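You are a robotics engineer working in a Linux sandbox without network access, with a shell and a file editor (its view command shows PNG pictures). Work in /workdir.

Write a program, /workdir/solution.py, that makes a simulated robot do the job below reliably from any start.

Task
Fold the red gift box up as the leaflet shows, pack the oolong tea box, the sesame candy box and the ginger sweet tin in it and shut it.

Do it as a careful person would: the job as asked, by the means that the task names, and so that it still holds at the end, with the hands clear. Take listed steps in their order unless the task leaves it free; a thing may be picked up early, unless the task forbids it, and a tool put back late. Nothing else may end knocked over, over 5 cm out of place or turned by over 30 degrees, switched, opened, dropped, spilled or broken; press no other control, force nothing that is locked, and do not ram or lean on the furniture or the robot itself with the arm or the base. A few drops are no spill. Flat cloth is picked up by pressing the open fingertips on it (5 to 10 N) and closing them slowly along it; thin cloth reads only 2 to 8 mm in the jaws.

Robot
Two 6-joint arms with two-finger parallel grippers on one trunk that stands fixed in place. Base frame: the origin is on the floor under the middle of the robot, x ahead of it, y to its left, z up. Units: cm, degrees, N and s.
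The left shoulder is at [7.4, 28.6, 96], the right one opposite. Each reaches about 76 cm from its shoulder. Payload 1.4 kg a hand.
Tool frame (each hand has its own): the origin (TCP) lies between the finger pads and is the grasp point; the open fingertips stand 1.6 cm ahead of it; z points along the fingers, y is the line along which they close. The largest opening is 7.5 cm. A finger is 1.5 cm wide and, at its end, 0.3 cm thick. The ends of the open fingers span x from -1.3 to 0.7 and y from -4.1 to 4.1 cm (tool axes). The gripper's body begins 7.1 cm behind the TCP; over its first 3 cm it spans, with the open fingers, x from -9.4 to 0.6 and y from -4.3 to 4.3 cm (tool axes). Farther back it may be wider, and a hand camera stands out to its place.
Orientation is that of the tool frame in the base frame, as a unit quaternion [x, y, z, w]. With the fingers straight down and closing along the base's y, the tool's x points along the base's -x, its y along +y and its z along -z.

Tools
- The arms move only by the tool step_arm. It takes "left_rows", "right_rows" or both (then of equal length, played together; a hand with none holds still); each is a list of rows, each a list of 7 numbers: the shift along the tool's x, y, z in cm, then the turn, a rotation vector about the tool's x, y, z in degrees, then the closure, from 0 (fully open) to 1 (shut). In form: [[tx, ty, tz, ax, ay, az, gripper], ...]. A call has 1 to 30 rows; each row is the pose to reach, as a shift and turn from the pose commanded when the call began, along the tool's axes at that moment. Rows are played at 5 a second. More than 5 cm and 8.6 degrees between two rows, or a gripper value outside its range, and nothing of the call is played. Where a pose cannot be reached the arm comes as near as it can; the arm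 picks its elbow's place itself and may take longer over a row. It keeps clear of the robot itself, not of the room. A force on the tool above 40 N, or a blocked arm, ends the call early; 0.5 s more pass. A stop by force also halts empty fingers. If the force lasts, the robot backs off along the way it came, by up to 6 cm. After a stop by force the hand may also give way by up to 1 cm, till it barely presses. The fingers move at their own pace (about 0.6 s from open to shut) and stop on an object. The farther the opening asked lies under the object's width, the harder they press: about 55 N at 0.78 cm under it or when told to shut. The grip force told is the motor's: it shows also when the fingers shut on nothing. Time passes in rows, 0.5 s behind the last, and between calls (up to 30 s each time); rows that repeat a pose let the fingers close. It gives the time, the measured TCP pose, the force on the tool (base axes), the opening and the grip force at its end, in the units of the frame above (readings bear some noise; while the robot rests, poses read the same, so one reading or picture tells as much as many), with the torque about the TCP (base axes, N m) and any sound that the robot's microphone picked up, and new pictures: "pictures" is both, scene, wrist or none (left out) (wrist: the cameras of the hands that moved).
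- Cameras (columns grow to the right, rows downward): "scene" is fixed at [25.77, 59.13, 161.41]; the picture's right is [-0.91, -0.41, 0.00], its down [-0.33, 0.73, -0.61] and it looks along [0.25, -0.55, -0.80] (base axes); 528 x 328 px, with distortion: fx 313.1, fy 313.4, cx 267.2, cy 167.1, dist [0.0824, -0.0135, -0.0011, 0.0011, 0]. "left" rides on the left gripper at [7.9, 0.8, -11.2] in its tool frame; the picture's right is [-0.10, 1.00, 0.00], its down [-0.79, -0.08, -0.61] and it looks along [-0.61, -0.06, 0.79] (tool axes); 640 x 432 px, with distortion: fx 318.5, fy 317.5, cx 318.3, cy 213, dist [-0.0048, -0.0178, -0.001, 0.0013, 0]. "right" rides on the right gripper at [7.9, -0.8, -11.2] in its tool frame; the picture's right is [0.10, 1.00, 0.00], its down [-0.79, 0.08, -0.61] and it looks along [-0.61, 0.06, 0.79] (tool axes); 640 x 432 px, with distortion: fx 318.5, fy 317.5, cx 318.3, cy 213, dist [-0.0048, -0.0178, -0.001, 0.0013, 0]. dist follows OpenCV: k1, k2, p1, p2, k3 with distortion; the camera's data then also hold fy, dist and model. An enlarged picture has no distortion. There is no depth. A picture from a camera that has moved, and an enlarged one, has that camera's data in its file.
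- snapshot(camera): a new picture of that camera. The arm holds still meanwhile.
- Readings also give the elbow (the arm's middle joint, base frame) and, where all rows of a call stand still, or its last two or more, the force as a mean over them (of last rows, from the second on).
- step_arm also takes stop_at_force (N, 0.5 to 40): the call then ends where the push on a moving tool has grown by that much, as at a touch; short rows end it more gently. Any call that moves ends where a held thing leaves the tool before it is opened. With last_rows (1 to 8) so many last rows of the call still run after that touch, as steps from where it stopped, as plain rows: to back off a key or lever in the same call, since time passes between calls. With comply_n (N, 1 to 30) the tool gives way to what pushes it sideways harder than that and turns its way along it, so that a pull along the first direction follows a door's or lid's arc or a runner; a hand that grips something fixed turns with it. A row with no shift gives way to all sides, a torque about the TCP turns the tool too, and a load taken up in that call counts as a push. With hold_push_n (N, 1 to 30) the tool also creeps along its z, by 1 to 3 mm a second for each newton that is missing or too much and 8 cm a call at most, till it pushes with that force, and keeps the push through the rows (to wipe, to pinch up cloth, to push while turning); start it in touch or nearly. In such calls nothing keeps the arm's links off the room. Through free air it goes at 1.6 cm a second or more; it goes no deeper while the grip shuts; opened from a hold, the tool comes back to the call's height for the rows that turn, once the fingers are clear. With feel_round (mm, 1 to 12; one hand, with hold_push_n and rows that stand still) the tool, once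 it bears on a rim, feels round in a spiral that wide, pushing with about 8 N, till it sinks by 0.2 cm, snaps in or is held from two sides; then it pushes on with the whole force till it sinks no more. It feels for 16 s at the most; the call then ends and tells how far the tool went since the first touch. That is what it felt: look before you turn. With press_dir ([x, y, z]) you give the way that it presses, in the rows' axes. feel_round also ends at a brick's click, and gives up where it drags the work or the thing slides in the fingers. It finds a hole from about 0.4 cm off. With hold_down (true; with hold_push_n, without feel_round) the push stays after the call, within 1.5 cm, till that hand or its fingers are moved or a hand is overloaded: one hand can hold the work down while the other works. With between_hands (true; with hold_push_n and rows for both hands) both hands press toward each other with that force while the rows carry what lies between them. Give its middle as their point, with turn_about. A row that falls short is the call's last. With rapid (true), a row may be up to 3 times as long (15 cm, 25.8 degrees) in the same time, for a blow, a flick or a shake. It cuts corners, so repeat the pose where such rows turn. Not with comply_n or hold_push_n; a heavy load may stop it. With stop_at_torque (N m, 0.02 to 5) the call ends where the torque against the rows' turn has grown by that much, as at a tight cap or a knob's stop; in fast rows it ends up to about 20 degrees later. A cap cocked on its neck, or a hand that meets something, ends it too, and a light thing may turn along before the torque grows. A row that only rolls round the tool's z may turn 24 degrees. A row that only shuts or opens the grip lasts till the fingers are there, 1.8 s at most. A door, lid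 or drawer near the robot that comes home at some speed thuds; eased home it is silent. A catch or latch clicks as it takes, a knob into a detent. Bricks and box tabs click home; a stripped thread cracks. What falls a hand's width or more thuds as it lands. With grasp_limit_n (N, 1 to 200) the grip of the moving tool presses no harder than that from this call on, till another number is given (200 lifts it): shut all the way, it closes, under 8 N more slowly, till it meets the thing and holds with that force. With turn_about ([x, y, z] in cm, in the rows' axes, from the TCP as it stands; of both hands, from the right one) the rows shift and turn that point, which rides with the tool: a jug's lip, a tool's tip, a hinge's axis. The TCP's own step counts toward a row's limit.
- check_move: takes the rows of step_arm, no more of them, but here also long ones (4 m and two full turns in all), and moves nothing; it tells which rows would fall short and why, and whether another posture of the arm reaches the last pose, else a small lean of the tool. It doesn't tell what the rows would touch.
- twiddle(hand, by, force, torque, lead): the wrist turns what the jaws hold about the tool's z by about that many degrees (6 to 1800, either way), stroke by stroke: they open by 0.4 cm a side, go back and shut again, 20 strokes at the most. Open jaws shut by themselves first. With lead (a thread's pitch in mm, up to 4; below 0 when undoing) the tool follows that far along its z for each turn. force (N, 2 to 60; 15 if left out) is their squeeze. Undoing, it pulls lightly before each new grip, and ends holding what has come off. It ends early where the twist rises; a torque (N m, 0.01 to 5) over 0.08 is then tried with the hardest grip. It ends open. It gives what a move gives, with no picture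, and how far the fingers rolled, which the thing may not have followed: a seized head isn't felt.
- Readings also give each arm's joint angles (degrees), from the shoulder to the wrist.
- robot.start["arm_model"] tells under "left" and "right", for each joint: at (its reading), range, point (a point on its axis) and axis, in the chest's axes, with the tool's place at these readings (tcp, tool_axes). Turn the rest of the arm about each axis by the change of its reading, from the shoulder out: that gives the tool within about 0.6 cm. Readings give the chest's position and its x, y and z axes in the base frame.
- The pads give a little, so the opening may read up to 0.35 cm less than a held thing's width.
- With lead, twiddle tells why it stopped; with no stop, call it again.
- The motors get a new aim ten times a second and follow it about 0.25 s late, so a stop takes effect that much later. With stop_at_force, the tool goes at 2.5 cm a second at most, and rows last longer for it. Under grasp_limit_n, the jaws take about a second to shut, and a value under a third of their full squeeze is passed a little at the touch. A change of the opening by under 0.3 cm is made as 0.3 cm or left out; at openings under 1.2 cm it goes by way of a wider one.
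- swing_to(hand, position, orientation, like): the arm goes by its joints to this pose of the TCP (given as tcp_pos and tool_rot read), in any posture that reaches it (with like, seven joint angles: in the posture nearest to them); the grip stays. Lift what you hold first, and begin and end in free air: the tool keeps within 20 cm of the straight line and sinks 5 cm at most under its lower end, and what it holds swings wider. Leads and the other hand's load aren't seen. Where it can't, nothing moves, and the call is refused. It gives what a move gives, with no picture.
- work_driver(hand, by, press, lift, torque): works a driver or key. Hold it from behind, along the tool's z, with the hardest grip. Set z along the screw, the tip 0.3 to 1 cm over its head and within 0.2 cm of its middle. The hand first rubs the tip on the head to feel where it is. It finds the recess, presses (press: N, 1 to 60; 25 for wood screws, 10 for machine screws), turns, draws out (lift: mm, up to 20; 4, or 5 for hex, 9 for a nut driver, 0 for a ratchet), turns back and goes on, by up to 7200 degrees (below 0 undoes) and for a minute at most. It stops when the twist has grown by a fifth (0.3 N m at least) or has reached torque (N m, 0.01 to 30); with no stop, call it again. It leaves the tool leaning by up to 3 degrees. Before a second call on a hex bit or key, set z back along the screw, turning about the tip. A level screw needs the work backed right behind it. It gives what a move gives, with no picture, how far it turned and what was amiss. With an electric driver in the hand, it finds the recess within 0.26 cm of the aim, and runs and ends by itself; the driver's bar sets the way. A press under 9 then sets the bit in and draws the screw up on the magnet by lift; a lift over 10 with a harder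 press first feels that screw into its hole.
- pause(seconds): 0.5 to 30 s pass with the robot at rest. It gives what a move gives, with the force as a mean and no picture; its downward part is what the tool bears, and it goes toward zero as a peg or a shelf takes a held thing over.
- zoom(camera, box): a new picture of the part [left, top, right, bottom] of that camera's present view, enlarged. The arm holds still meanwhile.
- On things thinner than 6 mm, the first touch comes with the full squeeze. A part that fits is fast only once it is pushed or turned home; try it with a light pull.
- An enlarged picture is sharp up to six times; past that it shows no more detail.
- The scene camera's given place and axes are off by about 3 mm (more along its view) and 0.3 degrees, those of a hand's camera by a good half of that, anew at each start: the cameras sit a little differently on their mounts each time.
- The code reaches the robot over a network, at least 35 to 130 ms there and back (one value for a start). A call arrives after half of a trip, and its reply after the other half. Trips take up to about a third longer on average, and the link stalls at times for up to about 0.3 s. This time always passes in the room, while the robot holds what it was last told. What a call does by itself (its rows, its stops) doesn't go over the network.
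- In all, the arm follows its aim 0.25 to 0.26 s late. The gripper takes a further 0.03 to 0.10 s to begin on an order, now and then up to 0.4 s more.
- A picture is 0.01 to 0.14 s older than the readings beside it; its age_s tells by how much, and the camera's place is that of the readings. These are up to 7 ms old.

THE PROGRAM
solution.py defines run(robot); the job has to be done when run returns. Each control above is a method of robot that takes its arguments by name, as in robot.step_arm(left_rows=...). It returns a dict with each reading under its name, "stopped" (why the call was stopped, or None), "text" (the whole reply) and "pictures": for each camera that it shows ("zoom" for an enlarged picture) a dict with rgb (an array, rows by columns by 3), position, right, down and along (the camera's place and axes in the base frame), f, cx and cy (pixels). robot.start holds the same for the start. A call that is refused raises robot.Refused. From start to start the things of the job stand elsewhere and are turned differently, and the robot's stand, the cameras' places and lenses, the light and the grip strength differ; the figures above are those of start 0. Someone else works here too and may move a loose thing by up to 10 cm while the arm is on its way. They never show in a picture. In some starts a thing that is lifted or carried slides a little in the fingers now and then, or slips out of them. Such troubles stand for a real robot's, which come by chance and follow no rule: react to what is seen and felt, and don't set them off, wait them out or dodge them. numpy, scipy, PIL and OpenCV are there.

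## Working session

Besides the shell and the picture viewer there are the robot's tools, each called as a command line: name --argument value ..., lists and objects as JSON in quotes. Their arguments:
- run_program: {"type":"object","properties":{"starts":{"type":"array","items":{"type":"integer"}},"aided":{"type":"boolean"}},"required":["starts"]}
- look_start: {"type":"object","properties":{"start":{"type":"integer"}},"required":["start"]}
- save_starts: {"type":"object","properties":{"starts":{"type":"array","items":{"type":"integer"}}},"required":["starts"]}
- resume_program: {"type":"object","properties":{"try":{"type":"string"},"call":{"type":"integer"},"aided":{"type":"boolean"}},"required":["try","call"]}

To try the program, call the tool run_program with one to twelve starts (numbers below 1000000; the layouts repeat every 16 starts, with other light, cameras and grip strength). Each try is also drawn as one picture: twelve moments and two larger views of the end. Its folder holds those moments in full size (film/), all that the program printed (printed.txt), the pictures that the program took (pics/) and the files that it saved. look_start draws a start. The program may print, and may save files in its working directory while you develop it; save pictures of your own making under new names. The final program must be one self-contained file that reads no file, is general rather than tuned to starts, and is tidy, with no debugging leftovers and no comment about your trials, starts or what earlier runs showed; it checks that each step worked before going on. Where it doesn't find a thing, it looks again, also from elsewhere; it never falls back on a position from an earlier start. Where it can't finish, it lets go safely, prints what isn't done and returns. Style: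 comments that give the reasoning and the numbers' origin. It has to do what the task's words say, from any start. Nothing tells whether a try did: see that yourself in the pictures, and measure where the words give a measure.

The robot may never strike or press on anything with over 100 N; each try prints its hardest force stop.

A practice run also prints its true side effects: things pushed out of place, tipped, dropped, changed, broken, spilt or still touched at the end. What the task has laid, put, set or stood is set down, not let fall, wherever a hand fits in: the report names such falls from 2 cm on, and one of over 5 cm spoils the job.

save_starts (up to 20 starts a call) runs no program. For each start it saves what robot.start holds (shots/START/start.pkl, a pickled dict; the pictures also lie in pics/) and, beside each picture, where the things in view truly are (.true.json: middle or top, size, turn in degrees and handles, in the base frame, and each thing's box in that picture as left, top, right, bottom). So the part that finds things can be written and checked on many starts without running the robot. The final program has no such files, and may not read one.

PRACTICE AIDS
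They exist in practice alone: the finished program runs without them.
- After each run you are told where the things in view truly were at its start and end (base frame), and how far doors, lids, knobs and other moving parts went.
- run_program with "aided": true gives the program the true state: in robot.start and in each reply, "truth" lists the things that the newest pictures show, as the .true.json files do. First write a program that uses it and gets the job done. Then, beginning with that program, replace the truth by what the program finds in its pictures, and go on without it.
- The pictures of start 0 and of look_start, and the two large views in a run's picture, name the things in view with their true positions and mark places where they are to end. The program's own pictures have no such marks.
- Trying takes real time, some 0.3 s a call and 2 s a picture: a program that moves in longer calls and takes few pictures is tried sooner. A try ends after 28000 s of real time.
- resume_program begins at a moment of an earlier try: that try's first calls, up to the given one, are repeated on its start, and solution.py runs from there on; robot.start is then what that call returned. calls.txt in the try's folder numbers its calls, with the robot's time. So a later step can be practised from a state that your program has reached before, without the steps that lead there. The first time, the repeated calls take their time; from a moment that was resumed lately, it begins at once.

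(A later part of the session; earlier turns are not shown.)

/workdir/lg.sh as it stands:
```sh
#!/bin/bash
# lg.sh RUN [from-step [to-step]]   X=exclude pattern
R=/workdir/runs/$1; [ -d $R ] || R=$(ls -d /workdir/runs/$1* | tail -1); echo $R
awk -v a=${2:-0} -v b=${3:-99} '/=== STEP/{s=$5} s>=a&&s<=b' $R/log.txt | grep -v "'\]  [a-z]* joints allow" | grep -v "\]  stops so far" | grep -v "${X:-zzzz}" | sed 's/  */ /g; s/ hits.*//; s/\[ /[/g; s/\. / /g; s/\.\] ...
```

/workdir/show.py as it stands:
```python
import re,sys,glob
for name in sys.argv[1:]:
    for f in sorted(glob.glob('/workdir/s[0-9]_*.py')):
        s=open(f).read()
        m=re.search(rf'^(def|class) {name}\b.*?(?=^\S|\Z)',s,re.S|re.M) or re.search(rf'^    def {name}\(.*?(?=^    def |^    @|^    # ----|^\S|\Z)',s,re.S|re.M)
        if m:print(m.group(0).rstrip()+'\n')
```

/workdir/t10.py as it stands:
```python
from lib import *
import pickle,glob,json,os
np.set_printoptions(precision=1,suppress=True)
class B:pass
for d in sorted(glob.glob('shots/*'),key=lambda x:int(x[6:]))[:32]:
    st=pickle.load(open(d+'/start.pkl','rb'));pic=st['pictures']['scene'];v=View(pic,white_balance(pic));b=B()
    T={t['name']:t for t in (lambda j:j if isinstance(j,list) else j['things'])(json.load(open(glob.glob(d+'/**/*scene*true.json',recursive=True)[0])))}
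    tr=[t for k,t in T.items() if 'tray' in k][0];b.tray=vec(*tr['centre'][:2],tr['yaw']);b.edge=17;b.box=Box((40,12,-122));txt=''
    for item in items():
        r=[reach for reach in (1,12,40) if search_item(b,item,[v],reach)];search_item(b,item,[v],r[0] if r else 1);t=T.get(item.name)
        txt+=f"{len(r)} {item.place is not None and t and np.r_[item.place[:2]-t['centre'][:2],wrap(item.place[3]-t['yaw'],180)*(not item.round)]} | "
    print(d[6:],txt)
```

```bash
cd /workdir; sed -i "s/    tr=\[t for k,t in T.items() if 'tray' in k\]\[0\];/    tr=[t for k,t in T.items() if 'tray' in k]\n    if not tr:continue\n    tr=tr[0];/" t10.py; python3 t10.py | tr -s ' ' | head -24; for s in 65 72 68 69; do echo == $s; X=" go " N=60 W=190 ./lg.sh 085_start$s 12 13 | grep -E "see|STEP|!|FAIL"; done
```

```text
0 3 [-0.4 1.2 1. ] | 3 [-0.2 0.6 1. ] | 3 [1.1 1.1 0. ] | 
2 3 [-1.7 0. 8. ] | 3 [-3.8 0.3 80. ] | 0 False | 
3 3 [-0.5 -0.4 0. ] | 3 [-1. 0.1 0. ] | 3 [-0.4 -0.3 0. ] | 
5 3 [ 0.5 0.4 -11. ] | 3 [0.2 0.9 1. ] | 3 [-0.1 0.1 -0. ] | 
7 0 False | 3 [ 0.2 -0.5 11. ] | 3 [ 0.8 -0.1 0. ] | 
8 0 False | 3 [-0.2 0.7 -2. ] | 3 [0.4 0.6 0. ] | 
9 3 [ 0.5 0.7 18. ] | 3 [-0.8 0.7 0. ] | 3 [ 0. -0.5 -0. ] | 
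10 3 [ 0.2 0.1 -5. ] | 3 [ 0.9 0.5 -23. ] | 3 [ 0.5 -0.2 -0. ] | 
11 3 [1.3 0.4 3. ] | 3 [ 0.9 1. -3. ] | 3 [ 0.7 0.6 -0. ] | 
13 3 [-0.1 1.4 -1. ] | 3 [-0.7 2. -1. ] | 3 [-0.5 1.6 -0. ] | 
14 3 [-0.9 -0.9 6. ] | 0 False | 3 [0. 1. 0.] | 
== 65
886  === STEP 12 fold_wing left real 2746
890  see __init__:1293 [41.1 12 -121.9] err [0 -0.1 -0.7] front=91(90) Lwalltop=89(82) Rwalltop=90(80) Rinner=90(99)
896  see hold:1369 [41.6 11.9 -91.9] err [0 -0 -0.6] Lwalltop=89(81) Linner=90(98) Rwalltop=90(80) Rinner=90(99)
900  see stroke:1726 [41.6 11.9 -91.9] err [0.1 -0 -0.6] tuckflap=153(50) Lwalltop=89(81) Linner=90(98) Llidwing=0(-0) Rwalltop=90(80) Rinner=90(99)
919  see stroke:1732 [41.6 11.9 -91.7] err [0.1 -0.2 -0.4] lid=-15(-17) tuckflap=153(50) Lwalltop=89(81) Linner=90(98) Llidwing=149(146) Rwalltop=90(80) Rinner=90(99)
923  see stroke:1738 [41.6 11.8 -91.7] err [0.1 -0.2 -0.5] lid=-14(-17) tuckflap=153(50) Lwalltop=89(81) Linner=90(98) Llidwing=158(149) Rwalltop=90(80) Rinner=90(99)
930  see stroke:1746 [41.6 11.8 -91.7] err [0.1 -0.2 -0.5] lid=-11(-12) Lwalltop=89(81) Linner=90(98) Llidwing=90(90) Rwalltop=90(80) Rinner=90(99)
931  === STEP 13 fold_wing right real 2990
940  see __init__:1293 [41.6 11.8 -91.6] err [0.1 -0.2 -0.3] front=90(90) tuckflap=153(50) Lwalltop=89(81) Linner=90(98) Rwalltop=90(80) Rinner=90(99)
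945  see hold:1369 [41.6 11.8 -91.3] err [0.1 -0.2 -0.1] Lwalltop=89(81) Linner=90(98) Rwalltop=90(80) Rinner=90(99)
950  see stroke:1726 [41.6 11.7 -91.4] err [0.1 -0.3 -0.1] Lwalltop=89(81) Linner=90(98) Rwalltop=90(80) Rinner=90(99) Rlidwing=3(0)
969  see stroke:1732 [42 13.3 -87.1] err [0.2 -0.2 0.2] lid=-12(11) tuckflap=153(50) Lwalltop=89(81) Linner=90(98) Rwalltop=90(80) Rinner=90(99) Rlidwing=162(60)
975  see stroke:1746 [41.8 13.2 -88.6] err [0.1 -0.2 -0.4] lid=-9(3) tuckflap=153(50) Lwalltop=89(81) Linner=90(98) Rwalltop=89(80) Rinner=90(99) Rlidwing=151(34)
== 72
818  === STEP 12 fold_wing left real 2666
822  see __init__:1293 [40.3 12 -121.6] err [0 -0.1 -0.6] front=91(90)
828  see hold:1369 [42.6 11.8 -92.4] err [0.2 -0.2 -0.5]
832  see stroke:1726 [42.6 11.9 -92.5] err [0.1 -0.1 -0.6] tuckflap=154(53) Llidwing=-0(0)
851  see stroke:1732 [42.7 11.9 -92.1] err [0.2 -0.1 -0.2] lid=-14(-23) tuckflap=154(53) Llidwing=163(147)
858  see stroke:1746 [42.7 11.8 -92.3] err [0.2 -0.2 -0.4] lid=-15(-18) Llidwing=87(88)
859  === STEP 13 fold_wing right real 2887
868  see __init__:1293 [42.7 11.8 -92.2] err [0.2 -0.1 -0.2] front=90(89) tuckflap=154(53)
873  see hold:1369 [42.7 11.8 -92.5] err [0.2 -0.2 -0.6]
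878  see stroke:1726 [42.7 11.8 -92.4] err [0.2 -0.2 -0.5] Rlidwing=1(1)
897  see stroke:1732 [42.7 11.9 -92.3] err [0.2 -0.2 -0.4] lid=-21(-23) tuckflap=154(53) Rlidwing=143(142)
901  see stroke:1738 [42.7 11.9 -92.3] err [0.2 -0.2 -0.4] lid=-23(-25) tuckflap=154(53) Rlidwing=157(153)
907  see stroke:1746 [42.7 11.9 -91.8] err [0.3 -0.2 0.1] back=85(89) lid=-26(-18) tuckflap=154(53) Rlidwing=165(92)
== 68
868  === STEP 12 fold_wing left real 2683
871  see __init__:1293 [40.7 11.9 -124.3] err [0 0.1 -0.6] front=91(90) tuckflap=56(51)
877  see hold:1369 [42.6 11.8 -91.7] err [-0.1 -0 -0 ]
882  see stroke:1726 [42.7 11.8 -91.8] err [-0.1 0 -1 ] Llidwing=-1(0)
901  see stroke:1732 [42.6 11.9 -91.5] err [0 0 -0.8] lid=-18(-18) Llidwing=145(144)
905  see stroke:1738 [42.7 11.9 -91.7] err [0 0.1 -0.9] lid=-18(-18) Llidwing=159(152)
912  see stroke:1746 [42.6 11.8 -91.4] err [-0.1 -0 -0.7] lid=-12(-12) Llidwing=90(92)
913  === STEP 13 fold_wing right real 2922
922  see __init__:1293 [42.6 11.8 -91.3] err [0 -0.1 -0.6] front=90(89)
927  see hold:1369 [42.7 11.8 -91.4] err [-0 -0.1 -0.7]
932  see stroke:1726 [42.7 11.8 -91.4] err [-0 -0.1 -0.7] Rlidwing=0(-0)
951  see stroke:1732 [42.7 11.8 -91.2] err [-0 -0 -0.4] lid=-16(-16) Rlidwing=143(144)
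955  see stroke:1738 [42.7 11.8 -91.2] err [-0 -0 -0.5] lid=-16(-16) Rlidwing=153(155)
961  see stroke:1746 [42.7 11.8 -91.3] err [-0 -0 -0.6] lid=-11(-11) Rlidwing=91(93)
== 69
849  === STEP 12 fold_wing left real 2598
852  see __init__:1293 [40.8 12.4 -122.3] err [-0.4 0.3 -0.3] front=95(90) back=85(90) lid=-12(-15) Lwalltop=90(81) Linner=90(98)
858  see hold:1369 [41.3 11.6 -91.5] err [-0.4 -0 -0.5] back=85(90) Lwalltop=90(81) Linner=90(98)
863  see stroke:1726 [41.6 11.8 -92 ] err [-0.1 0.2 -1 ] Lwalltop=90(81) Llidwing=2(1)
882  see stroke:1732 [35.8 12 -97 ] err [-6.7 1.9 -0 ] back=87(91) lid=-6(12) Lwalltop=90(81) Linner=90(98) Llidwing=165(62)
885  see stroke:1732 [35.5 11.7 -96.7] err [-6.9 1.6 0.3] lid=-8(12) Lwalltop=90(81) Linner=90(98) Llidwing=165(62)
892  see stroke:1746 [41.4 10.8 -91.2] err [-0 0 -0.2] lid=3(1) Lwalltop=90(84) Linner=90(95) Llidwing=36(36)
896  see stroke:1746 [41.4 10.8 -91.1] err [0 0 -0.1] lid=1(1) Lwalltop=90(84) Linner=90(95) Llidwing=35(36)
901  see stroke:1726 [41.4 10.8 -91.2] err [0 -0 -0.1] Lwalltop=90(84) Linner=90(95) Llidwing=41(36)
916  see stroke:1732 [41.6 10.8 -91.4] err [0.2 -0 -0.4] lid=-10(-10) Lwalltop=90(84) Linner=90(95) Llidwing=148(145)
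920  see stroke:1738 [41.5 10.8 -91.2] err [0.1 -0 -0.2] lid=-10(-10) Lwalltop=90(84) Linner=90(95) Llidwing=162(159)
927  see stroke:1746 [41.5 10.7 -91.4] err [0.1 -0.1 -0.4] lid=-2(-3) Lwalltop=90(84) Linner=90(95) Llidwing=94(96)
928  === STEP 13 fold_wing right real 3012
937  see __init__:1293 [41.6 11.3 -91.3] err [0 -0 -0.2] front=93(90) Lwalltop=90(84) Linner=90(95)
942  see hold:1369 [41.7 11.3 -91.3] err [0 -0 -0.3] Lwalltop=90(84) Linner=90(95)
947  see stroke:1726 [41.6 11.3 -91.4] err [-0 0 -0.4] Lwalltop=90(84) Linner=90(95) Rlidwing=1(-0)
966  see stroke:1732 [41.6 11.8 -90.3] err [-0.1 0.1 -0.3] lid=-8(-9) Lwalltop=90(84) Linner=90(95) Rlidwing=31(32)
971  see stroke:1746 [41.6 11.8 -90.3] err [-0.1 0.1 -0.3] lid=-2(-2) Lwalltop=90(84) Rlidwing=40(40)
975  see stroke:1726 [41.6 11.8 -90.3] err [-0.1 0.1 -0.3] Lwalltop=90(84) Linner=90(95) Rlidwing=40(40)
990  see stroke:1732 [41.7 11.7 -90.3] err [-0.1 0.1 -0.2] lid=-8(-9) Lwalltop=90(84) Linner=90(95) Rlidwing=143(144)
994  see stroke:1738 [41.6 11.7 -90.4] err [-0.1 0 -0.4] lid=-9(-9) Lwalltop=90(84) Rlidwing=158(158)
1000  see stroke:1746 [41.6 11.8 -90.4] err [-0.1 0.1 -0.4] lid=-1(-3) Lwalltop=90(84) Linner=90(95) Rlidwing=94(95)
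```

```bash
cd /workdir; sed -n '138,364p' s3_see.py; python3 show.py on_wing
```

```text
    def weigh(self, box):
        """Each quarter-size pixel's say on whether card is there, in square cm: red for, and other
        colours against, but for the arms, the lid's print and the things to pack, which hide card.
        Beyond the table there is red furniture."""
        camera, (height, width) = self.camera(), np.array(self.red.shape) // 4
        bright = cv2.dilate(np.float32((self.gb > .65) | (self.rg < -.25)), np.ones((5, 5), np.uint8))
        red, cover = (cv2.resize(image[:4 * height, :4 * width], (width, height), interpolation=cv2.INTER_AREA)
                      for image in (self.red, np.maximum(self.grey, bright)))
        v, u = 4 * np.mgrid[:height, :width][..., None] + 1.5
        rays = camera['along'] + ((u - camera['cx']) * camera['right'] + (v - camera['cy']) * camera['down']) / camera['f']
        x, y, _ = (camera['position'] + rays * (TABLE - camera['position'][2]) / np.minimum(rays[..., 2:], -1e-3)).T
        on_table = ((x < 74) & (y > -49) & (y < 70) & (x > 10)).T
        area = (4 * np.linalg.norm(box.origin - camera['position']) / camera['f']) ** 2
        self.evidence = np.float32(area * (red * on_table - np.maximum(1 - red - cover, 0)))


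def best_match(inside, around, polygons, turns):
    """The place (x, y, heading) on the map at which the polygons cover most of `inside` and a
    2 cm rim round them most of `around`, and that sum for each square cm of the polygons."""
    best = (None, -np.inf)
    for turn in turns:
        shape = np.zeros((320, 320), np.uint8)      # drawn four times finer than the map
        for polygon in polygons:
            cv2.fillConvexPoly(shape, np.int32(4 * (polygon @ rot_z(turn)[1::-1, :2].T) + 162), 1)
        shape, wider = (cv2.resize(np.float32(image), (80, 80), interpolation=cv2.INTER_AREA)
                        for image in (shape, cv2.dilate(shape, np.ones((17, 17), np.uint8))))
        score = sum(cv2.filter2D(np.float32(image), -1, kernel, borderType=cv2.BORDER_CONSTANT)
                    for image, kernel in ((inside, shape), (around, wider - shape)))
        score = score[15:70] / shape.sum()          # beyond x = 70 stands the leaflet
        i, j = np.unravel_index(score.argmax(), score.shape)
        if score[i, j] > best[1]:
            best = vec(*MAP[15 + i, j], turn), score[i, j]
    return best


def visible(frames, camera, shape, among=EVERY_SAMPLE):
    """The samples that should show as an edge of red: their numbers, places, pixels and normals."""
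    middle, out, up = border_points(frames, among)
    eye = camera['position']
    up = up * np.sign(((eye - middle) * up).sum(1))[:, None]
    P = middle + HALF_CARD * up
    distance = np.linalg.norm(eye - P, axis=1)
    ray = (eye - P) / distance[:, None]
    u, along, beyond = project(camera, np.array([P, P + .05 * np.cross(up, out), P + .05 * out]))
    n = (along - u) @ ((0, -1), (1, 0)) / (np.linalg.norm(along - u, axis=1)[:, None] + 1e-9)
    n *= np.sign(((beyond - u) * n).sum(1))[:, None]
    i = np.flatnonzero(((P - eye) @ camera['along'] > 4) & (u > 4).all(1) & (u < np.array(shape[1::-1]) - 5).all(1)
                       & ((ray * up).sum(1) > .13))
    pixel, across = distance[i] / camera['f'], n[i, :1] * camera['right'] + n[i, 1:] * camera['down']
    inside = ray_hits(frames, eye, P[i] - 2.5 * pixel[:, None] * across)
    inside[SAMPLE_PANEL[among[i]], np.arange(len(i))] = np.inf
    cut_face = 2 * HALF_CARD * np.abs((up[i] * across).sum(1)) * ((ray[i] * out[i]).sum(1) > 0)
    outside = ray_hits(frames, eye, P[i] + (cut_face + .1 + 2 * pixel)[:, None] * across).min(0)
    kind = SAMPLE_KIND[among[i]]
    shows_cut = (kind == 2) | (kind == 1) & (cut_face > 1.5 * pixel)
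    i = i[(inside.min(0) > 1) & (np.isinf(outside) | shows_cut & (outside > 1))]
    return among[i], P[i], u[i], n[i]


def find_edges(view, u, n, reach):
    """Along each normal, how many pixels away red card gives way to wood or to a pale cut edge."""
    s = np.arange(-reach - 3, reach + 3.01, .5)
    line = u[:, None] + n[:, None] * s[None, :, None]
    level, red, pale = (sample(image, line) for image in (view.level, view.red, view.pale))
    pale_beyond = np.maximum(np.maximum(pale[:, 12:], pale[:, 10:-2]), pale[:, 8:-4])
    rise = (level[:, 7:-5] - level[:, 5:-7]) * ((red[:, :-12] > .5) & (pale_beyond > .5))
    s = s[6:-6]
    best = ((.9 * np.minimum(rise, 25) + .1 * rise) * (1 - .5 * np.abs(s) / reach)).argmax(1)
    weight = np.maximum(rise, 0) ** 2 * (np.abs(s - s[best, None]) <= 1.01)
    return (weight * s).sum(1) / (weight.sum(1) + 1e-9), rise[np.arange(len(u)), best] > 5


def edge_score(view, frames, among=EVERY_SAMPLE, tolerance=.25):
    """A point for each sample on an edge in the picture, less some for each that is not, unless
    an arm covers the spot."""
    camera = view.camera()
    i, P, u, n = visible(frames, camera, view.red.shape, among)
    if not len(i):
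        return 0
    width = np.clip(tolerance * camera['f'] / np.linalg.norm(P - camera['position'], axis=1), 1.5, 5)
    off, found = find_edges(view, u, n, 8)
    hidden = sample(view.grey, u[:, None] + n[:, None] * vec(-4, 0, 4)[:, None]).max(1)
    return np.where(found, 1.4 * np.exp(-.5 * (off / width) ** 2) - .4, -.4 * (1 - hidden)).sum()


def refine(box, views, hinges, moved, reaches, prior=None, among=EVERY_SAMPLE):
    """Fit the cameras' errors, the box's place and the hinges (name: doubt) to the edges found."""
    def state(b):
        return np.r_[b.place, [b.angles[name] for name in hinges]]

    prior, count = state(prior or box), 3 + len(hinges)
    doubt = np.r_[moved, moved, 3 * moved, list(hinges.values()), np.concatenate([v.doubt for v in views])]
    for reach in reaches:
        frames, rows, offsets = box.frames(), [], []
        for m, view in enumerate(views):
            camera = view.camera()
            i, P, u, n = visible(frames, camera, view.red.shape, among)
            view.hits = 0
            if not len(i):
                continue
            off, found = find_edges(view, u, n, reach)
            i, P, n, off = i[found], P[found], n[found], off[found]
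            view.hits = int((np.abs(off) < 1.5).sum())
            d = P - camera['position']
            z = d @ camera['along']
            across = n[:, :1] * camera['right'] + n[:, 1:] * camera['down']
            slope = camera['f'] / z[:, None] * (across - ((across * d).sum(1) / z)[:, None] * camera['along'])
            J = np.zeros((len(i), len(doubt)))
            J[:, :2], J[:, 2] = slope[:, :2], np.radians(np.cross(P - box.origin, slope)[:, 2])
            for j, name in enumerate(hinges):
                parent, point, axis = PANELS[name][:3]
                R, t = frames[parent]
                J[:, 3 + j] = np.radians(np.cross(P - t - R @ vec(*point, 0), slope) @ (R @ axis)) * TURNS_WITH[name][i]
            turning = np.radians(np.cross(P - view.pivot - view.error[:3], slope))
            J[:, count + 6 * m:count + 6 * m + 6] = -np.c_[slope, turning]
            # An edge is good to 1.5 pixels and the model to 1.5 mm; creases are less sharp.
            weight = np.where(SAMPLE_KIND[i] > 0, 1, .5) / np.hypot(1.5, .15 * camera['f'] / z)
            rows.append(J * weight[:, None])
            offsets.append(off * weight)
        if not rows:
            return
        J, off = np.vstack(rows), np.concatenate(offsets)
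        strayed = np.r_[state(box) - prior, np.concatenate([v.error - v.prior for v in views])]
        step = np.zeros(len(doubt))
        for scale in (reach / 4, reach / 7, reach / 10):
            trust = 1 / (1 + ((off - J @ step) / max(scale, .4)) ** 2)
            step = np.linalg.solve(J.T @ (J * trust[:, None]) + np.diag(doubt ** -2.),
                                   J.T @ (trust * off) - strayed / doubt ** 2)
        box.place += step[:3]
        for name, change in zip(hinges, step[3:]):
            box.angles[name] += change
        for view, change in zip(views, step[count:].reshape(-1, 6)):
            view.error += change


def creeping(box, doubt, names=HINGES):
    """Folded card never keeps its angle exactly."""
    return {name: doubt for name in names if abs(box.angles.get(name, 0)) > 3}


def settle(box, views, moved, names=NAMES, elsewhere=()):
    """Fit the box's place and the cameras' errors to these panels. A wide search can fasten on
    wrong edges, so what it finds counts only if it explains more of the pictures than a narrow one."""
    among = np.flatnonzero(np.isin(SAMPLE_PANEL, [NAMES.index(name) for name in names]))
    errors, hinges, tried = [view.error.copy() for view in views], creeping(box, 2, names), []
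    narrow, wide = (8, 5, 3, 3), (32, 20, 12, 7, 4, 3)
    for place, reaches in ((box.place, narrow), (box.place, wide), *[(place, wide[1:]) for place in elsewhere]):
        trial = Box(place, box.angles)
        for view, error in zip(views, errors):
            view.error = error.copy()
        refine(trial, views, hinges, moved, reaches, among=among)
        strayed = np.concatenate([(view.error - view.prior) / view.doubt for view in views]
                                 + [[(trial.angles[name] - box.angles[name]) / 4 for name in hinges]])
        score = sum(edge_score(view, trial.frames(), among, .1) for view in views) - 3 * strayed @ strayed
        score -= 5 * np.log1p((((trial.place - box.place) / (1, 1, 3) / max(moved, 1)) ** 2).sum())
        tried.append((score, trial, [(view.error, view.hits) for view in views]))
    _, best, fits = max(tried, key=lambda t: t[0])
    box.place, box.angles = best.place, best.angles
    for view, fit in zip(views, fits):
        view.error, view.hits = fit


def register(box, view):
    settle(box.copy(), [view], 1e-3)


def other_places(box, view, still):
    """If panels that have not been turned lie where the picture shows none, the box may have been
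    moved: gives the place at which its outline suits the picture better, if there is one."""
    def cost(place):
        return -(view.evidence * view.painted(Box(place, box.angles).frames(), NAMES)).sum()

    missing = -(view.evidence * view.painted(box.frames(), still)).clip(None, 0).sum()
    if missing < 6:
        return []
    axes = np.diag([1, 1, 3])
    starts = [box.place] + [box.place + (7 * cos(a), 7 * sin(a), 0) for a in range(0, 360, 60) if missing > 20]
    best = min((descend(cost, start, axes, (3, 1.5)) for start in starts), key=cost)
    best = descend(cost, best, axes, (.8, .4))
    return [best] if cost(best) < cost(box.place) - 8 else []


def scan(box, views, axis, guess, doubts, spread):
    """Turn hinges together (name: share) to where outline and edges suit the pictures best."""
    name = next(iter(axis))
    moving, frames = hung_on(name), box.frames()
    among = np.flatnonzero(TURNS_WITH[name])
    stride = 1 + len(among) // 150
    open_to = [view.evidence * (1 - view.painted(frames, [x for x in NAMES if x not in moving])) for view in views]

    def score(turn):
        angles = {x: box.angles[x] + share * turn for x, share in axis.items()}
        frames = Box(box.place, {**box.angles, **angles}).frames()
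        return (sum(1.5 * (free * view.painted(frames, moving)).sum() + stride * edge_score(view, frames, among[::stride])
                    for view, free in zip(views, open_to))
                - 4 * sum(np.log1p(((angle - guess[x]) / doubts[x]) ** 2) for x, angle in angles.items()))

    def possible(turn):
        return all((-75 if 'ear' in x or x in ('lid', 'tuck flap') else -8) < box.angles[x] + share * turn < 170
                   for x, share in axis.items())

    turns = [turn for turn in np.arange(-(spread // 4), spread // 4 + 1) * 4 if turn == 0 or possible(turn)]
    best = max(turns, key=score)
    best = max(best + vec(0, -2, -1, 1, 2), key=score)
    for x, share in axis.items():
        box.angles[x] += share * best


def follow(box, views, hinges, moved):
    """Fit the box to the pictures; the first is the scene's. `hinges` (name: doubt) have been turned."""
    loose = [name for name in HINGES if hinges.get(name, 0) > 4]
    still = [name for name in NAMES if not any(name in hung_on(x) for x in loose)]
    for view in views:
        view.weigh(box)
    guess = dict(box.angles)
    settle(box, views, moved, still, other_places(box, views[0], still))
    # A panel can also turn while the one that hangs on it keeps its direction.
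    axes = [{name: 1} for name in loose if 'top' not in name]
    axes += [{a: 1, c: -1} for a in loose for c in loose if c in hung_on(a)[1:] and 'ear' not in c and 'top' not in a + c]
    for first in (True, False)[:len(axes)]:
        for axis in axes:
            doubt = min(hinges[name] for name in axis)
            scan(box, views, axis, guess, hinges, (180 if doubt >= 7 else 3 * doubt) if first else 12)
    prior = Box(box.place, {**guess, **{name: box.angles[name] for name in loose}})
    doubts = {**creeping(box, 1.5), **{name: min(doubt, 5) for name, doubt in hinges.items()}}
    refine(box, views, doubts, moved, (10, 6, 4, 3), prior)

def on_wing(b, hand, angle, push=0, back=0, radius=None, lid=None):
    """The lid gives as the wing is pushed: first forward, then back."""
    s, name = END[hand], hand + ' lid wing'
    R = aimed(90 + s * ramp(angle, (0, 88 if s > 0 else 76), (50, 72), (100, 40)), 65, 270 - s * ramp(angle, (60, 0), (90, 30)))
    lid = b.angle('lid') if lid is None else lid
    angles = {name: angle, 'lid': lid + ramp(angle, (0, 0), (20, 5), (80, 0), (150, -8))}
    radius = radius or ramp(angle, (0, 4.7), (50, 3.9), (100, 4), (140, 4.3))
    place = b.box.point(name, (s * (9.18 + radius), 18.1, -.6), angles) - back * R[:, 2]
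    return b.at(place, R, 1, force=3 * push * b.box.normal(name, angles))
```

```bash
cd /workdir; cat ev.py | head -60; grep -h "see twist_tuck" runs/085_start*/log.txt | sed 's/  */ /g' | cut -c1-200 | sed 's/Lwalltop[^ ]* //;s/Rwalltop[^ ]* //;s/Linner[^ ]* //;s/Rinner[^ ]* //'
```

```text
"""ev.py [-w where] RUNGLOB...: replay the recorded pictures through follow()"""
import sys,glob,os,time,pickle,collections
os.environ['OMP_NUM_THREADS']=os.environ['OPENBLAS_NUM_THREADS']='1'
from lib import *
from pic import records,mosaic
cv2.setNumThreads(1)
np.set_printoptions(precision=1,suppress=True,linewidth=200)
def short(k):return k.replace('left ','L').replace('right ','R').replace(' wall','').replace(' ','')
def mkview(m,cal=None):
    pic={k:v for k,v in m.items() if k not in('hash','shape','pivot','prior','doubt','gains','file')};pic['rgb']=cv2.imread(m['file'])[...,::-1].copy()
    v=View(pic,m['gains'],m['pivot'],m['prior'],m['doubt'][[0,3]])
    if cal is not None:v.error=cal.copy();v.prior=cal.copy()
    return v
def load(run):
    R=[x for x in records(run) if x['kind']=='box' and x['truth'] and all(m['file'] for m in x['views'])];cal=None
    if R:
        x=R[0];v=mkview(x['views'][0]);v.doubt=np.repeat((.5,.4),3)
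        if x.get('mode','truth')=='truth':refine(Box(*x['truth']),[v],{},1e-3,(16,10,6,4,3,3))
        cal=v.error
    return R,cal
def one(x,cal):
    box=Box(*x['prior']);views=[mkview(m,cal if i==0 else None) for i,m in enumerate(x['views'])];t=time.process_time();follow(box,views,x['hinges'],x['moved']);return box,views,time.process_time()-t
def draw(v,box,col,im=None):
    im=v.picture['rgb'][...,::-1].copy() if im is None else im;cam=v.camera();F=box.frames();P=border_points(F)[0];ok=((P-cam['position'])@cam['along']>3)&(ray_hits(F,cam['position'],P).min(0)>.97)
    for u in project(cam,P[ok]).clip(-99,999):cv2.circle(im,(int(u[0]+.5),int(u[1]+.5)),1,col,-1)
    return im
def work(a):
    run,w=a;R,cal=load(run);out=[];seen=collections.Counter()
    for x in R:
        key=x['where'].split(':')[0],tuple(x['hinges']);seen[key]+=1
        if (w and not any(k in x['where'] for k in w.split(','))) or seen[key]>(4 if x['hinges'] else 2) and 'stroke' not in key[0] or (x['tilt'] or 0)>4 or key[0]=='overfold_wall' and seen[key]>2:continue
        box,views,dt=one(x,cal);T=Box(*x['truth'])
        err={k:box.angles[k]-T.angles[k] for k in HINGES if k not in x['stale']}
        for h in END:
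            if h+' inner wall' in err:err[h+' inner wall']+=err.pop(h+' wall top',0)
        out.append(dict(run=run,n=x['n'],where=key[0],dp=box.place-T.place,err=err,hinges=x['hinges'],dt=dt,T=T.angles,P=x['prior'][1],hits=[v.hits for v in views],jump=[np.abs(v.error-v.prior)[:3].max() for v in views[1:]]))
    return out
if __name__=='__main__':
    A=sys.argv[1:];w=None
    if A[0]=='-d':
        ims=[]
        for a in A[3:]:
            if '_' in a:R,cal=load(a);continue
            n,_,k=a.partition('.');x=min(R,key=lambda x:abs(x['n']-int(n)));box,views,_=one(x,cal);T=Box(*x['truth']);print(n,x['where'],box.place-T.place,{short(k):(round(box.angles[k]),round(T.angles[k])) for k in x['hinges']},[(v.hits,v.error-v.prior) for v in views[1:]])
            ims+=[(f"{x['run'][4:]} {x['n']}",draw(v,box,(255,255,0))) for i,v in enumerate(views) if k=='' or i==int(k)]
        mosaic(ims,int(A[1]),int(A[2]));sys.exit()
    if A[0]=='-w':w=A[1];A=A[2:]
    import multiprocessing as mp
    runs=[os.path.basename(r) for a in A for r in sorted(glob.glob('runs/'+a))]
    O=[o for l in mp.Pool(2).map(work,[(r,w) for r in runs],1) for o in l];S=collections.defaultdict(list);bad=0
    for o in O:
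        for k in o['hinges']:
            if k in o['err']:S[o['where'][:9]+' '+short(k)].append(o['err'][k])
        big={k:e for k,e in o['err'].items() if abs(e)>(float(os.environ.get('TOL',5)) if k in o['hinges'] else 9)}
        if big or np.abs(o["dp"]/(1,1,3)).max()>1.5 or max(o["jump"],default=0)>1.5:
            bad+=1
            if bad<=int(os.environ.get('N',40)):print(o['run'].replace('_start','s'),o['n'],o['where'][:10],o['dp'],' '.join('%s%s %.0f%+.0f(g%.0f)'%(short(k),'' if k in o['hinges'] else '*',o['T'][k],e,o['P'][k]) for k,e in big.items()),o['hits'],np.array(o['jump']))
    print(bad,'bad of',len(O),'dt mean %.2f max %.1f'%(np.mean([o['dt'] for o in O]),max(o['dt'] for o in O)))
    print('; '.join('%s %d %+.1f/%.1f'%(k,len(e),np.median(e),np.percentile(np.abs(e),85)) for k,e in S.items()))
 598 947.7 see twist_tuck:2078 [ 44.5 12. -92.2] err [ 0.1 0. -0.2] hits [123, 22]
 616 990.3 see twist_tuck:2089 [ 44.5 12. -92.4] err [ 0. -0. -0.4] lid=-5(-7) tuckflap=63(64) hits [121, 116, 16]
 733 1087.5 see twist_tuck:2078 [ 44.3 12.2 -91.8] err [ 0.2 -0.1 -0.5] hits [182, 24]
 742 1095.9 see twist_tuck:2089 [ 44.3 12.1 -91.8] err [ 0.1 -0.2 -0.6] lid=-7(-10) tuckflap=6(6) hits [197, 36, 22]
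 745 1098.8 see twist_tuck:2078 [ 44.3 12.1 -91.8] err [ 0.2 -0.2 -0.5] hits [190, 49]
 763 1140.1 see twist_tuck:2089 [ 44.4 12.1 -92.2] err [ 0.1 -0.1 0. ] lid=-12(-13) tuckflap=153(58) hits [155, 57, 24]
 670 1113.0 see twist_tuck:2078 [ 45. 12.3 -91. ] err [ 0. -0.1 0.1] hits [166, 29]
 688 1155.1 see twist_tuck:2089 [ 45.1 12.1 -91.9] err [ 0.1 -0.2 0.2] tilt 1 lid=-15(-18) tuckflap=58(56) hits [120, 68, 20]
 728 1080.1 see twist_tuck:2078 [ 44.7 12.3 -91.8] err [ 0.1 -0. -0.1] hits [119, 28]
 736 1088.4 see twist_tuck:2089 [ 44.7 12.2 -91.5] err [0.1 0. 0.2] lid=-4(-7) tuckflap=7(7) hits [118, 40, 16]
 739 1090.6 see twist_tuck:2078 [ 44.6 12.3 -92. ] err [ 0. 0.1 -0.2] hits [142, 33]
 757 1131.7 see twist_tuck:2089 [ 44.7 12.3 -92.3] err [-0.1 0.1 -0.6] lid=-11(-11) tuckflap=59(58) hits [141, 64, 16]
 634 986.4 see twist_tuck:2078 [ 44. 12.2 -91.5] err [-0. 0. -0.5] hits [104, 23]
 652 1029.8 see twist_tuck:2089 [ 43.9 12.2 -91.6] err [-0.1 0.1 -0.5] lid=-7(-6) tuckflap=64(64) hits [106, 102, 14]
 732 1197.8 see twist_tuck:2078 [ 44.3 12.4 -89.4] err [-0.1 0.7 0.9] hits [182, 17]
 750 1240.6 see twist_tuck:2089 [ 44.4 12.1 -90.1] err [-0.1 0.5 0.2] lid=-17(-18) tuckflap=50(52) hits [146, 71, 20]
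 682 1058.0 see twist_tuck:2078 [ 44. 12.5 -91.7] err [-0. 0.2 -0.3] hits [179, 26]
 700 1102.2 see twist_tuck:2089 [ 44. 12.5 -91.6] err [-0.1 0.1 -0.2] lid=-5(-7) tuckflap=66(66) hits [149, 116, 14]
 649 1031.6 see twist_tuck:2078 [ 43.9 12.1 -92.2] err [ 0.3 -0.1 -0.3] hits [186, 24]
 657 1040.5 see twist_tuck:2089 [ 43.9 12.2 -92.2] err [ 0.2 -0.1 -0.3] lid=-10(-12) tuckflap=7(7) hits [189, 44, 14]
 660 1043.5 see twist_tuck:2078 [ 43.9 12.2 -92.2] err [ 0.2 -0.1 -0.3] hits [187, 56]
 678 1085.3 see twist_tuck:2089 [ 44. 12.2 -92.6] err [ 0.2 -0.1 -0.7] lid=-14(-14) tuckflap=154(58) hits [149, 85, 15]
 722 1128.4 see twist_tuck:2078 [ 44.2 12.3 -91.6] err [ 0. -0. 0.3] hits [161, 20]
 740 1171.0 see twist_tuck:2089 [ 44.2 12.3 -92. ] err [ 0. -0.1 -0.1] lid=-10(-10) tuckflap=67(67) hits [144, 104, 14]
 746 1132.7 see twist_tuck:2078 [ 44.1 11.7 -91.8] err [ 0. 0.1 -0.5] hits [216, 25]
 754 1140.5 see twist_tuck:2089 [ 44.1 11.6 -91.8] err [-0. -0. -0.5] lid=-5(-7) tuckflap=6(6) hits [220, 45, 15]
 757 1143.6 see twist_tuck:2078 [ 44.1 11.6 -91.8] err [-0. -0. -0.5] hits [222, 28]
 775 1185.0 see twist_tuck:2089 [ 44.2 11.6 -91.8] err [ 0.1 -0.1 -0.4] lid=-12(-12) tuckflap=155(58) hits [165, 87, 20]
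```

```bash
cd /workdir; sed -n '/^ 950 /,/^ 976 /p' runs/085_start65/log.txt | grep -v "joints allow" | sed 's/  */ /g' | cut -c1-120; sed -n '/^ 863 /,/^ 882 /p' runs/085_start69/log.txt | sed 's/  */ /g' | cut -c1-120;  sed -n '/^ 932 /,/^ 951 /p' runs/085_start68/log.txt | sed 's/  */ /g' | cut -c1-120; python3 pic.py 3 600 085_start65 950.1 969.0 969.1 085_start69 863.1 882.0 882.1
```

```text
 950 1454.0 see stroke:1726 [ 41.6 11.7 -91.4] err [ 0.1 -0.3 -0.1] Lwalltop=89(81) Linner=90(98) Rwalltop=90(80) Rinner
 951 1456.0 go stroke:1727 r tip [13.4 9.8 11.3] goal [13.5 9.8 11.2] F [ 1.3 -2.7 1.1] w 0.00 g 46
 952 1457.2 go stroke:1729 r tip [13.5 7.1 11.4] goal [13.8 8. 11.7] F [-0.4 5.8 -2.9] w 0.00 g 46
 953 1458.0 go stroke:1729 r tip [13.5 6.7 11.8] goal [13.6 6.9 11.9] F [ 0.3 4.9 -1.2] w 0.00 g 46
 954 1458.8 go stroke:1729 r tip [13.4 6.2 11.8] goal [13.3 6.2 12. ] F [ 1.1 0.3 -0.1] w 0.00 g 46
 955 1459.5 go stroke:1729 r tip [13.1 6. 12.1] goal [12.8 5.6 12.1] F [ 1.9 4. -0.4] w 0.00 g 46
 956 1460.3 go stroke:1729 r tip [12.2 5.5 12.5] goal [12.2 5.2 12.3] F [ 1.5 3.9 -1.5] w 0.00 g 46
 957 1461.1 go stroke:1729 r tip [11.5 5.2 12.9] goal [11.7 4.7 12.4] F [ 2.1 6. -2.2] w 0.00 g 46
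 958 1462.1 go stroke:1729 r tip [11.3 4.8 12.9] goal [11. 4.4 12.5] F [ 1.8 3.9 -1.4] w 0.00 g 46
 959 1463.2 go stroke:1729 r tip [10.8 4.7 12.9] goal [10.3 4.2 12.7] F [ 4.3 3.8 -0.4] w 0.00 g 46
 960 1464.2 go stroke:1729 r tip [10.1 4.9 13. ] goal [ 9.6 4.2 12.8] F [5.3 1.7 2. ] w 0.00 g 46
 961 1465.0 go stroke:1729 r tip [ 9.7 5.1 12.9] goal [ 8.8 4.3 12.8] F [5.9 2.9 0.1] w 0.00 g 46
 962 1465.7 go stroke:1729 r tip [ 9.2 5.2 12.9] goal [ 8. 4.5 12.9] F [ 8.8 1.1 -0.4] w 0.00 g 46
 963 1466.5 go stroke:1729 r tip [ 8.4 5.7 12.7] goal [ 7.2 4.8 12.8] F [ 7.8 1.1 -0.2] w 0.00 g 46
 964 1467.3 go stroke:1729 r tip [ 7.7 6.3 12.6] goal [ 6.5 5.3 12.7] F [8.9 1.3 1.7] w 0.00 g 46
 965 1468.1 go stroke:1729 r tip [ 7. 7. 12.6] goal [ 5.9 5.9 12.5] F [11.9 -1.5 3.5] w 0.00 g 46
 969 1468.1 see stroke:1732 [ 42. 13.3 -87.1] err [ 0.2 -0.2 0.2] lid=-12(11) tuckflap=153(50) Lwalltop=89(81) Linner=90
 969 1468.1 learn stroke:1732 right hits 7 [ 0. -0.4 -0. -0.4 -0. 0.2]
 971 1497.5 go stroke:1742 r tip [11.6 4.9 12.6] goal [11.7 4.7 12.4] F [ 1.2 -2.1 0.3] w 0.00 g 46
 972 1499.1 go stroke:1743 r tip [17.9 1.7 19.4] goal [18.3 1.7 19.8] F [ 0.4 0.5 -2.4] w 0.00 g 46
 975 1499.1 see stroke:1746 [ 41.8 13.2 -88.6] err [ 0.1 -0.2 -0.4] lid=-9(3) tuckflap=153(50) Lwalltop=89(81) Linner=90
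 975 1499.1 learn stroke:1746 right hits 21 [ 0. 0. -0.2 0. 0.6 -0.3]
 976 1504.7 go fold_wing:1818 r tip [ 42.6 -10.6 20.1] goal [ 42.3 -11.4 20.4] F [-0. 3.1 0.6] w 0.00 g 46
 863 1431.3 see stroke:1726 [ 41.6 11.8 -92. ] err [-0.1 0.2 -1. ] Lwalltop=90(81) Llidwing=2(1) hits [135, 98, 13]
 864 1433.3 go stroke:1727 l tip [-13.7 10. 10.7] goal [-13.5 9.9 11.2] F [-2.7 3.5 -1.1] w 0.00 g 42
 865 1434.3 go stroke:1729 l tip [-13.6 8.4 11.2] goal [-13.8 9. 11.4] F [-4. 4.7 -0.7] w 0.00 g 43
 866 1435.1 go stroke:1729 l tip [-13.6 7.8 11.4] goal [-13.8 8.1 11.7] F [-2.6 3.7 -0.9] w 0.00 g 42
 867 1435.9 go stroke:1729 l tip [-13.6 7.1 11.6] goal [-13.6 7. 11.9] F [-1.6 4.6 -1.5] w 0.00 g 42
 868 1436.7 go stroke:1729 l tip [-13.3 6.4 11.8] goal [-13.3 6.2 12. ] F [-2.8 3.3 -2.1] w 0.00 g 43
 869 1437.6 go stroke:1729 l tip [-12.9 5.8 12.2] goal [-12.8 5.7 12.1] F [-1.8 4. -1.1] w 0.00 g 43
 870 1438.6 go stroke:1729 l tip [-12.6 5.5 12.5] goal [-12.2 5.3 12.3] F [-3.5 3.2 -0.1] w 0.00 g 42
 871 1439.4 go stroke:1729 l tip [-11.9 5.2 12.9] goal [-11.7 4.8 12.4] F [-3.3 3.7 0. ] w 0.00 g 42
 872 1440.4 go stroke:1729 l tip [-11.3 4.9 12.9] goal [-11. 4.5 12.5] F [-4.5 3.5 -1. ] w 0.00 g 42
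 873 1441.4 go stroke:1729 l tip [-10.8 4.8 12.9] goal [-10.3 4.3 12.6] F [-5.5 3.3 -0.6] w 0.00 g 42
 874 1442.2 go stroke:1729 l tip [-10. 4.7 12.8] goal [-9.6 4.2 12.7] F [-5.9 5.3 -2.4] w 0.00 g 42
 875 1443.0 go stroke:1729 l tip [-9.7 4.9 12.9] goal [-8.8 4.3 12.8] F [-9.1 3.7 0.3] w 0.00 g 43
 876 1443.8 go stroke:1729 l tip [-9.3 5.2 12.9] goal [-8. 4.5 12.8] F [-8.9 1.4 -0.2] w 0.00 g 42
 877 1444.8 go stroke:1729 l tip [-8.6 5.9 12.8] goal [-7.2 4.9 12.8] F [-10.2 1.4 0.6] w 0.00 g 42
 878 1445.6 go stroke:1729 l tip [-8. 6.3 12.7] goal [-6.5 5.4 12.7] F [-11.6 0.5 1.5] w 0.00 g 42
 879 1446.4 go stroke:1729 l tip [-7.3 6.9 12.7] goal [-5.9 6. 12.5] F [-11.8 2.1 2. ] w 0.00 g 42
 882 1446.4 see stroke:1732 [ 35.8 12. -97. ] err [-6.7 1.9 -0. ] back=87(91) lid=-6(12) Lwalltop=90(81) Linner=90(98) L
 932 1455.3 see stroke:1726 [ 42.7 11.8 -91.4] err [-0. -0.1 -0.7] Rlidwing=0(-0) hits [143, 72, 21]
 933 1457.2 go stroke:1727 r tip [13.5 9.7 11.7] goal [13.4 9.7 11.3] F [-1.3 0.2 1. ] w 0.03 g 0
 934 1458.2 go stroke:1729 r tip [13.6 7.5 11.3] goal [13.8 8.6 11.5] F [-1. 4.2 -0.4] w 0.03 g 0
 935 1459.0 go stroke:1729 r tip [13.6 7.3 11.6] goal [13.8 7.7 11.7] F [ 0.1 5.4 -1.8] w 0.03 g 0
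 936 1459.7 go stroke:1729 r tip [13.6 6.6 11.8] goal [13.6 6.6 11.9] F [-0.5 5. -0.8] w 0.03 g 0
 937 1460.8 go stroke:1729 r tip [13.6 6. 11.8] goal [13.3 5.8 12. ] F [ 1.5 2.7 -0.4] w 0.03 g 0
 938 1461.6 go stroke:1729 r tip [13. 5.7 12.2] goal [12.8 5.3 12.1] F [ 1.4 5.8 -1.5] w 0.03 g 0
 939 1462.4 go stroke:1729 r tip [12.2 5.4 12.5] goal [12.2 4.8 12.2] F [ 3.3 1.1 -0.2] w 0.03 g 0
 940 1463.2 go stroke:1729 r tip [11.9 4.9 12.7] goal [11.7 4.4 12.3] F [ 2.8 5.6 -2.4] w 0.00 g 0
 941 1464.2 go stroke:1729 r tip [11.5 4.7 12.7] goal [11. 4.1 12.5] F [ 3.4 3.2 -0.6] w 0.00 g 0
 942 1465.2 go stroke:1729 r tip [10.5 4. 12.5] goal [10.3 3.9 12.6] F [ 2.9 3. -1. ] w 0.00 g 0
 943 1466.0 go stroke:1729 r tip [ 9.5 3.8 12.5] goal [ 9.6 3.8 12.7] F [ 1.7 2.7 -0.4] w 0.00 g 0
 944 1466.8 go stroke:1729 r tip [ 7.7 2.8 13.1] goal [ 8.8 3.9 12.8] F [ 0.7 0.5 -1.3] w 0.03 g 0
 945 1467.5 go stroke:1729 r tip [ 7.7 4. 13.4] goal [ 8. 4.1 12.8] F [ 1.8 -2.6 1.5] w 0.03 g 0
 946 1468.5 go stroke:1729 r tip [ 7.5 4.7 12.9] goal [ 7.2 4.4 12.8] F [ 2. -1.2 2.6] w 0.03 g 0
 947 1469.2 go stroke:1729 r tip [ 6.7 5.2 12.6] goal [ 6.5 4.9 12.7] F [ 3. -2. 1.5] w 0.03 g 0
 948 1470.2 go stroke:1729 r tip [ 6. 5.7 12.4] goal [ 5.9 5.6 12.5] F [ 3.6 -2.1 -0.7] w 0.03 g 0
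 951 1470.2 see stroke:1732 [ 42.7 11.8 -91.2] err [-0. -0. -0.4] lid=-16(-16) Rlidwing=143(144) hits [127, 25, 41]
```

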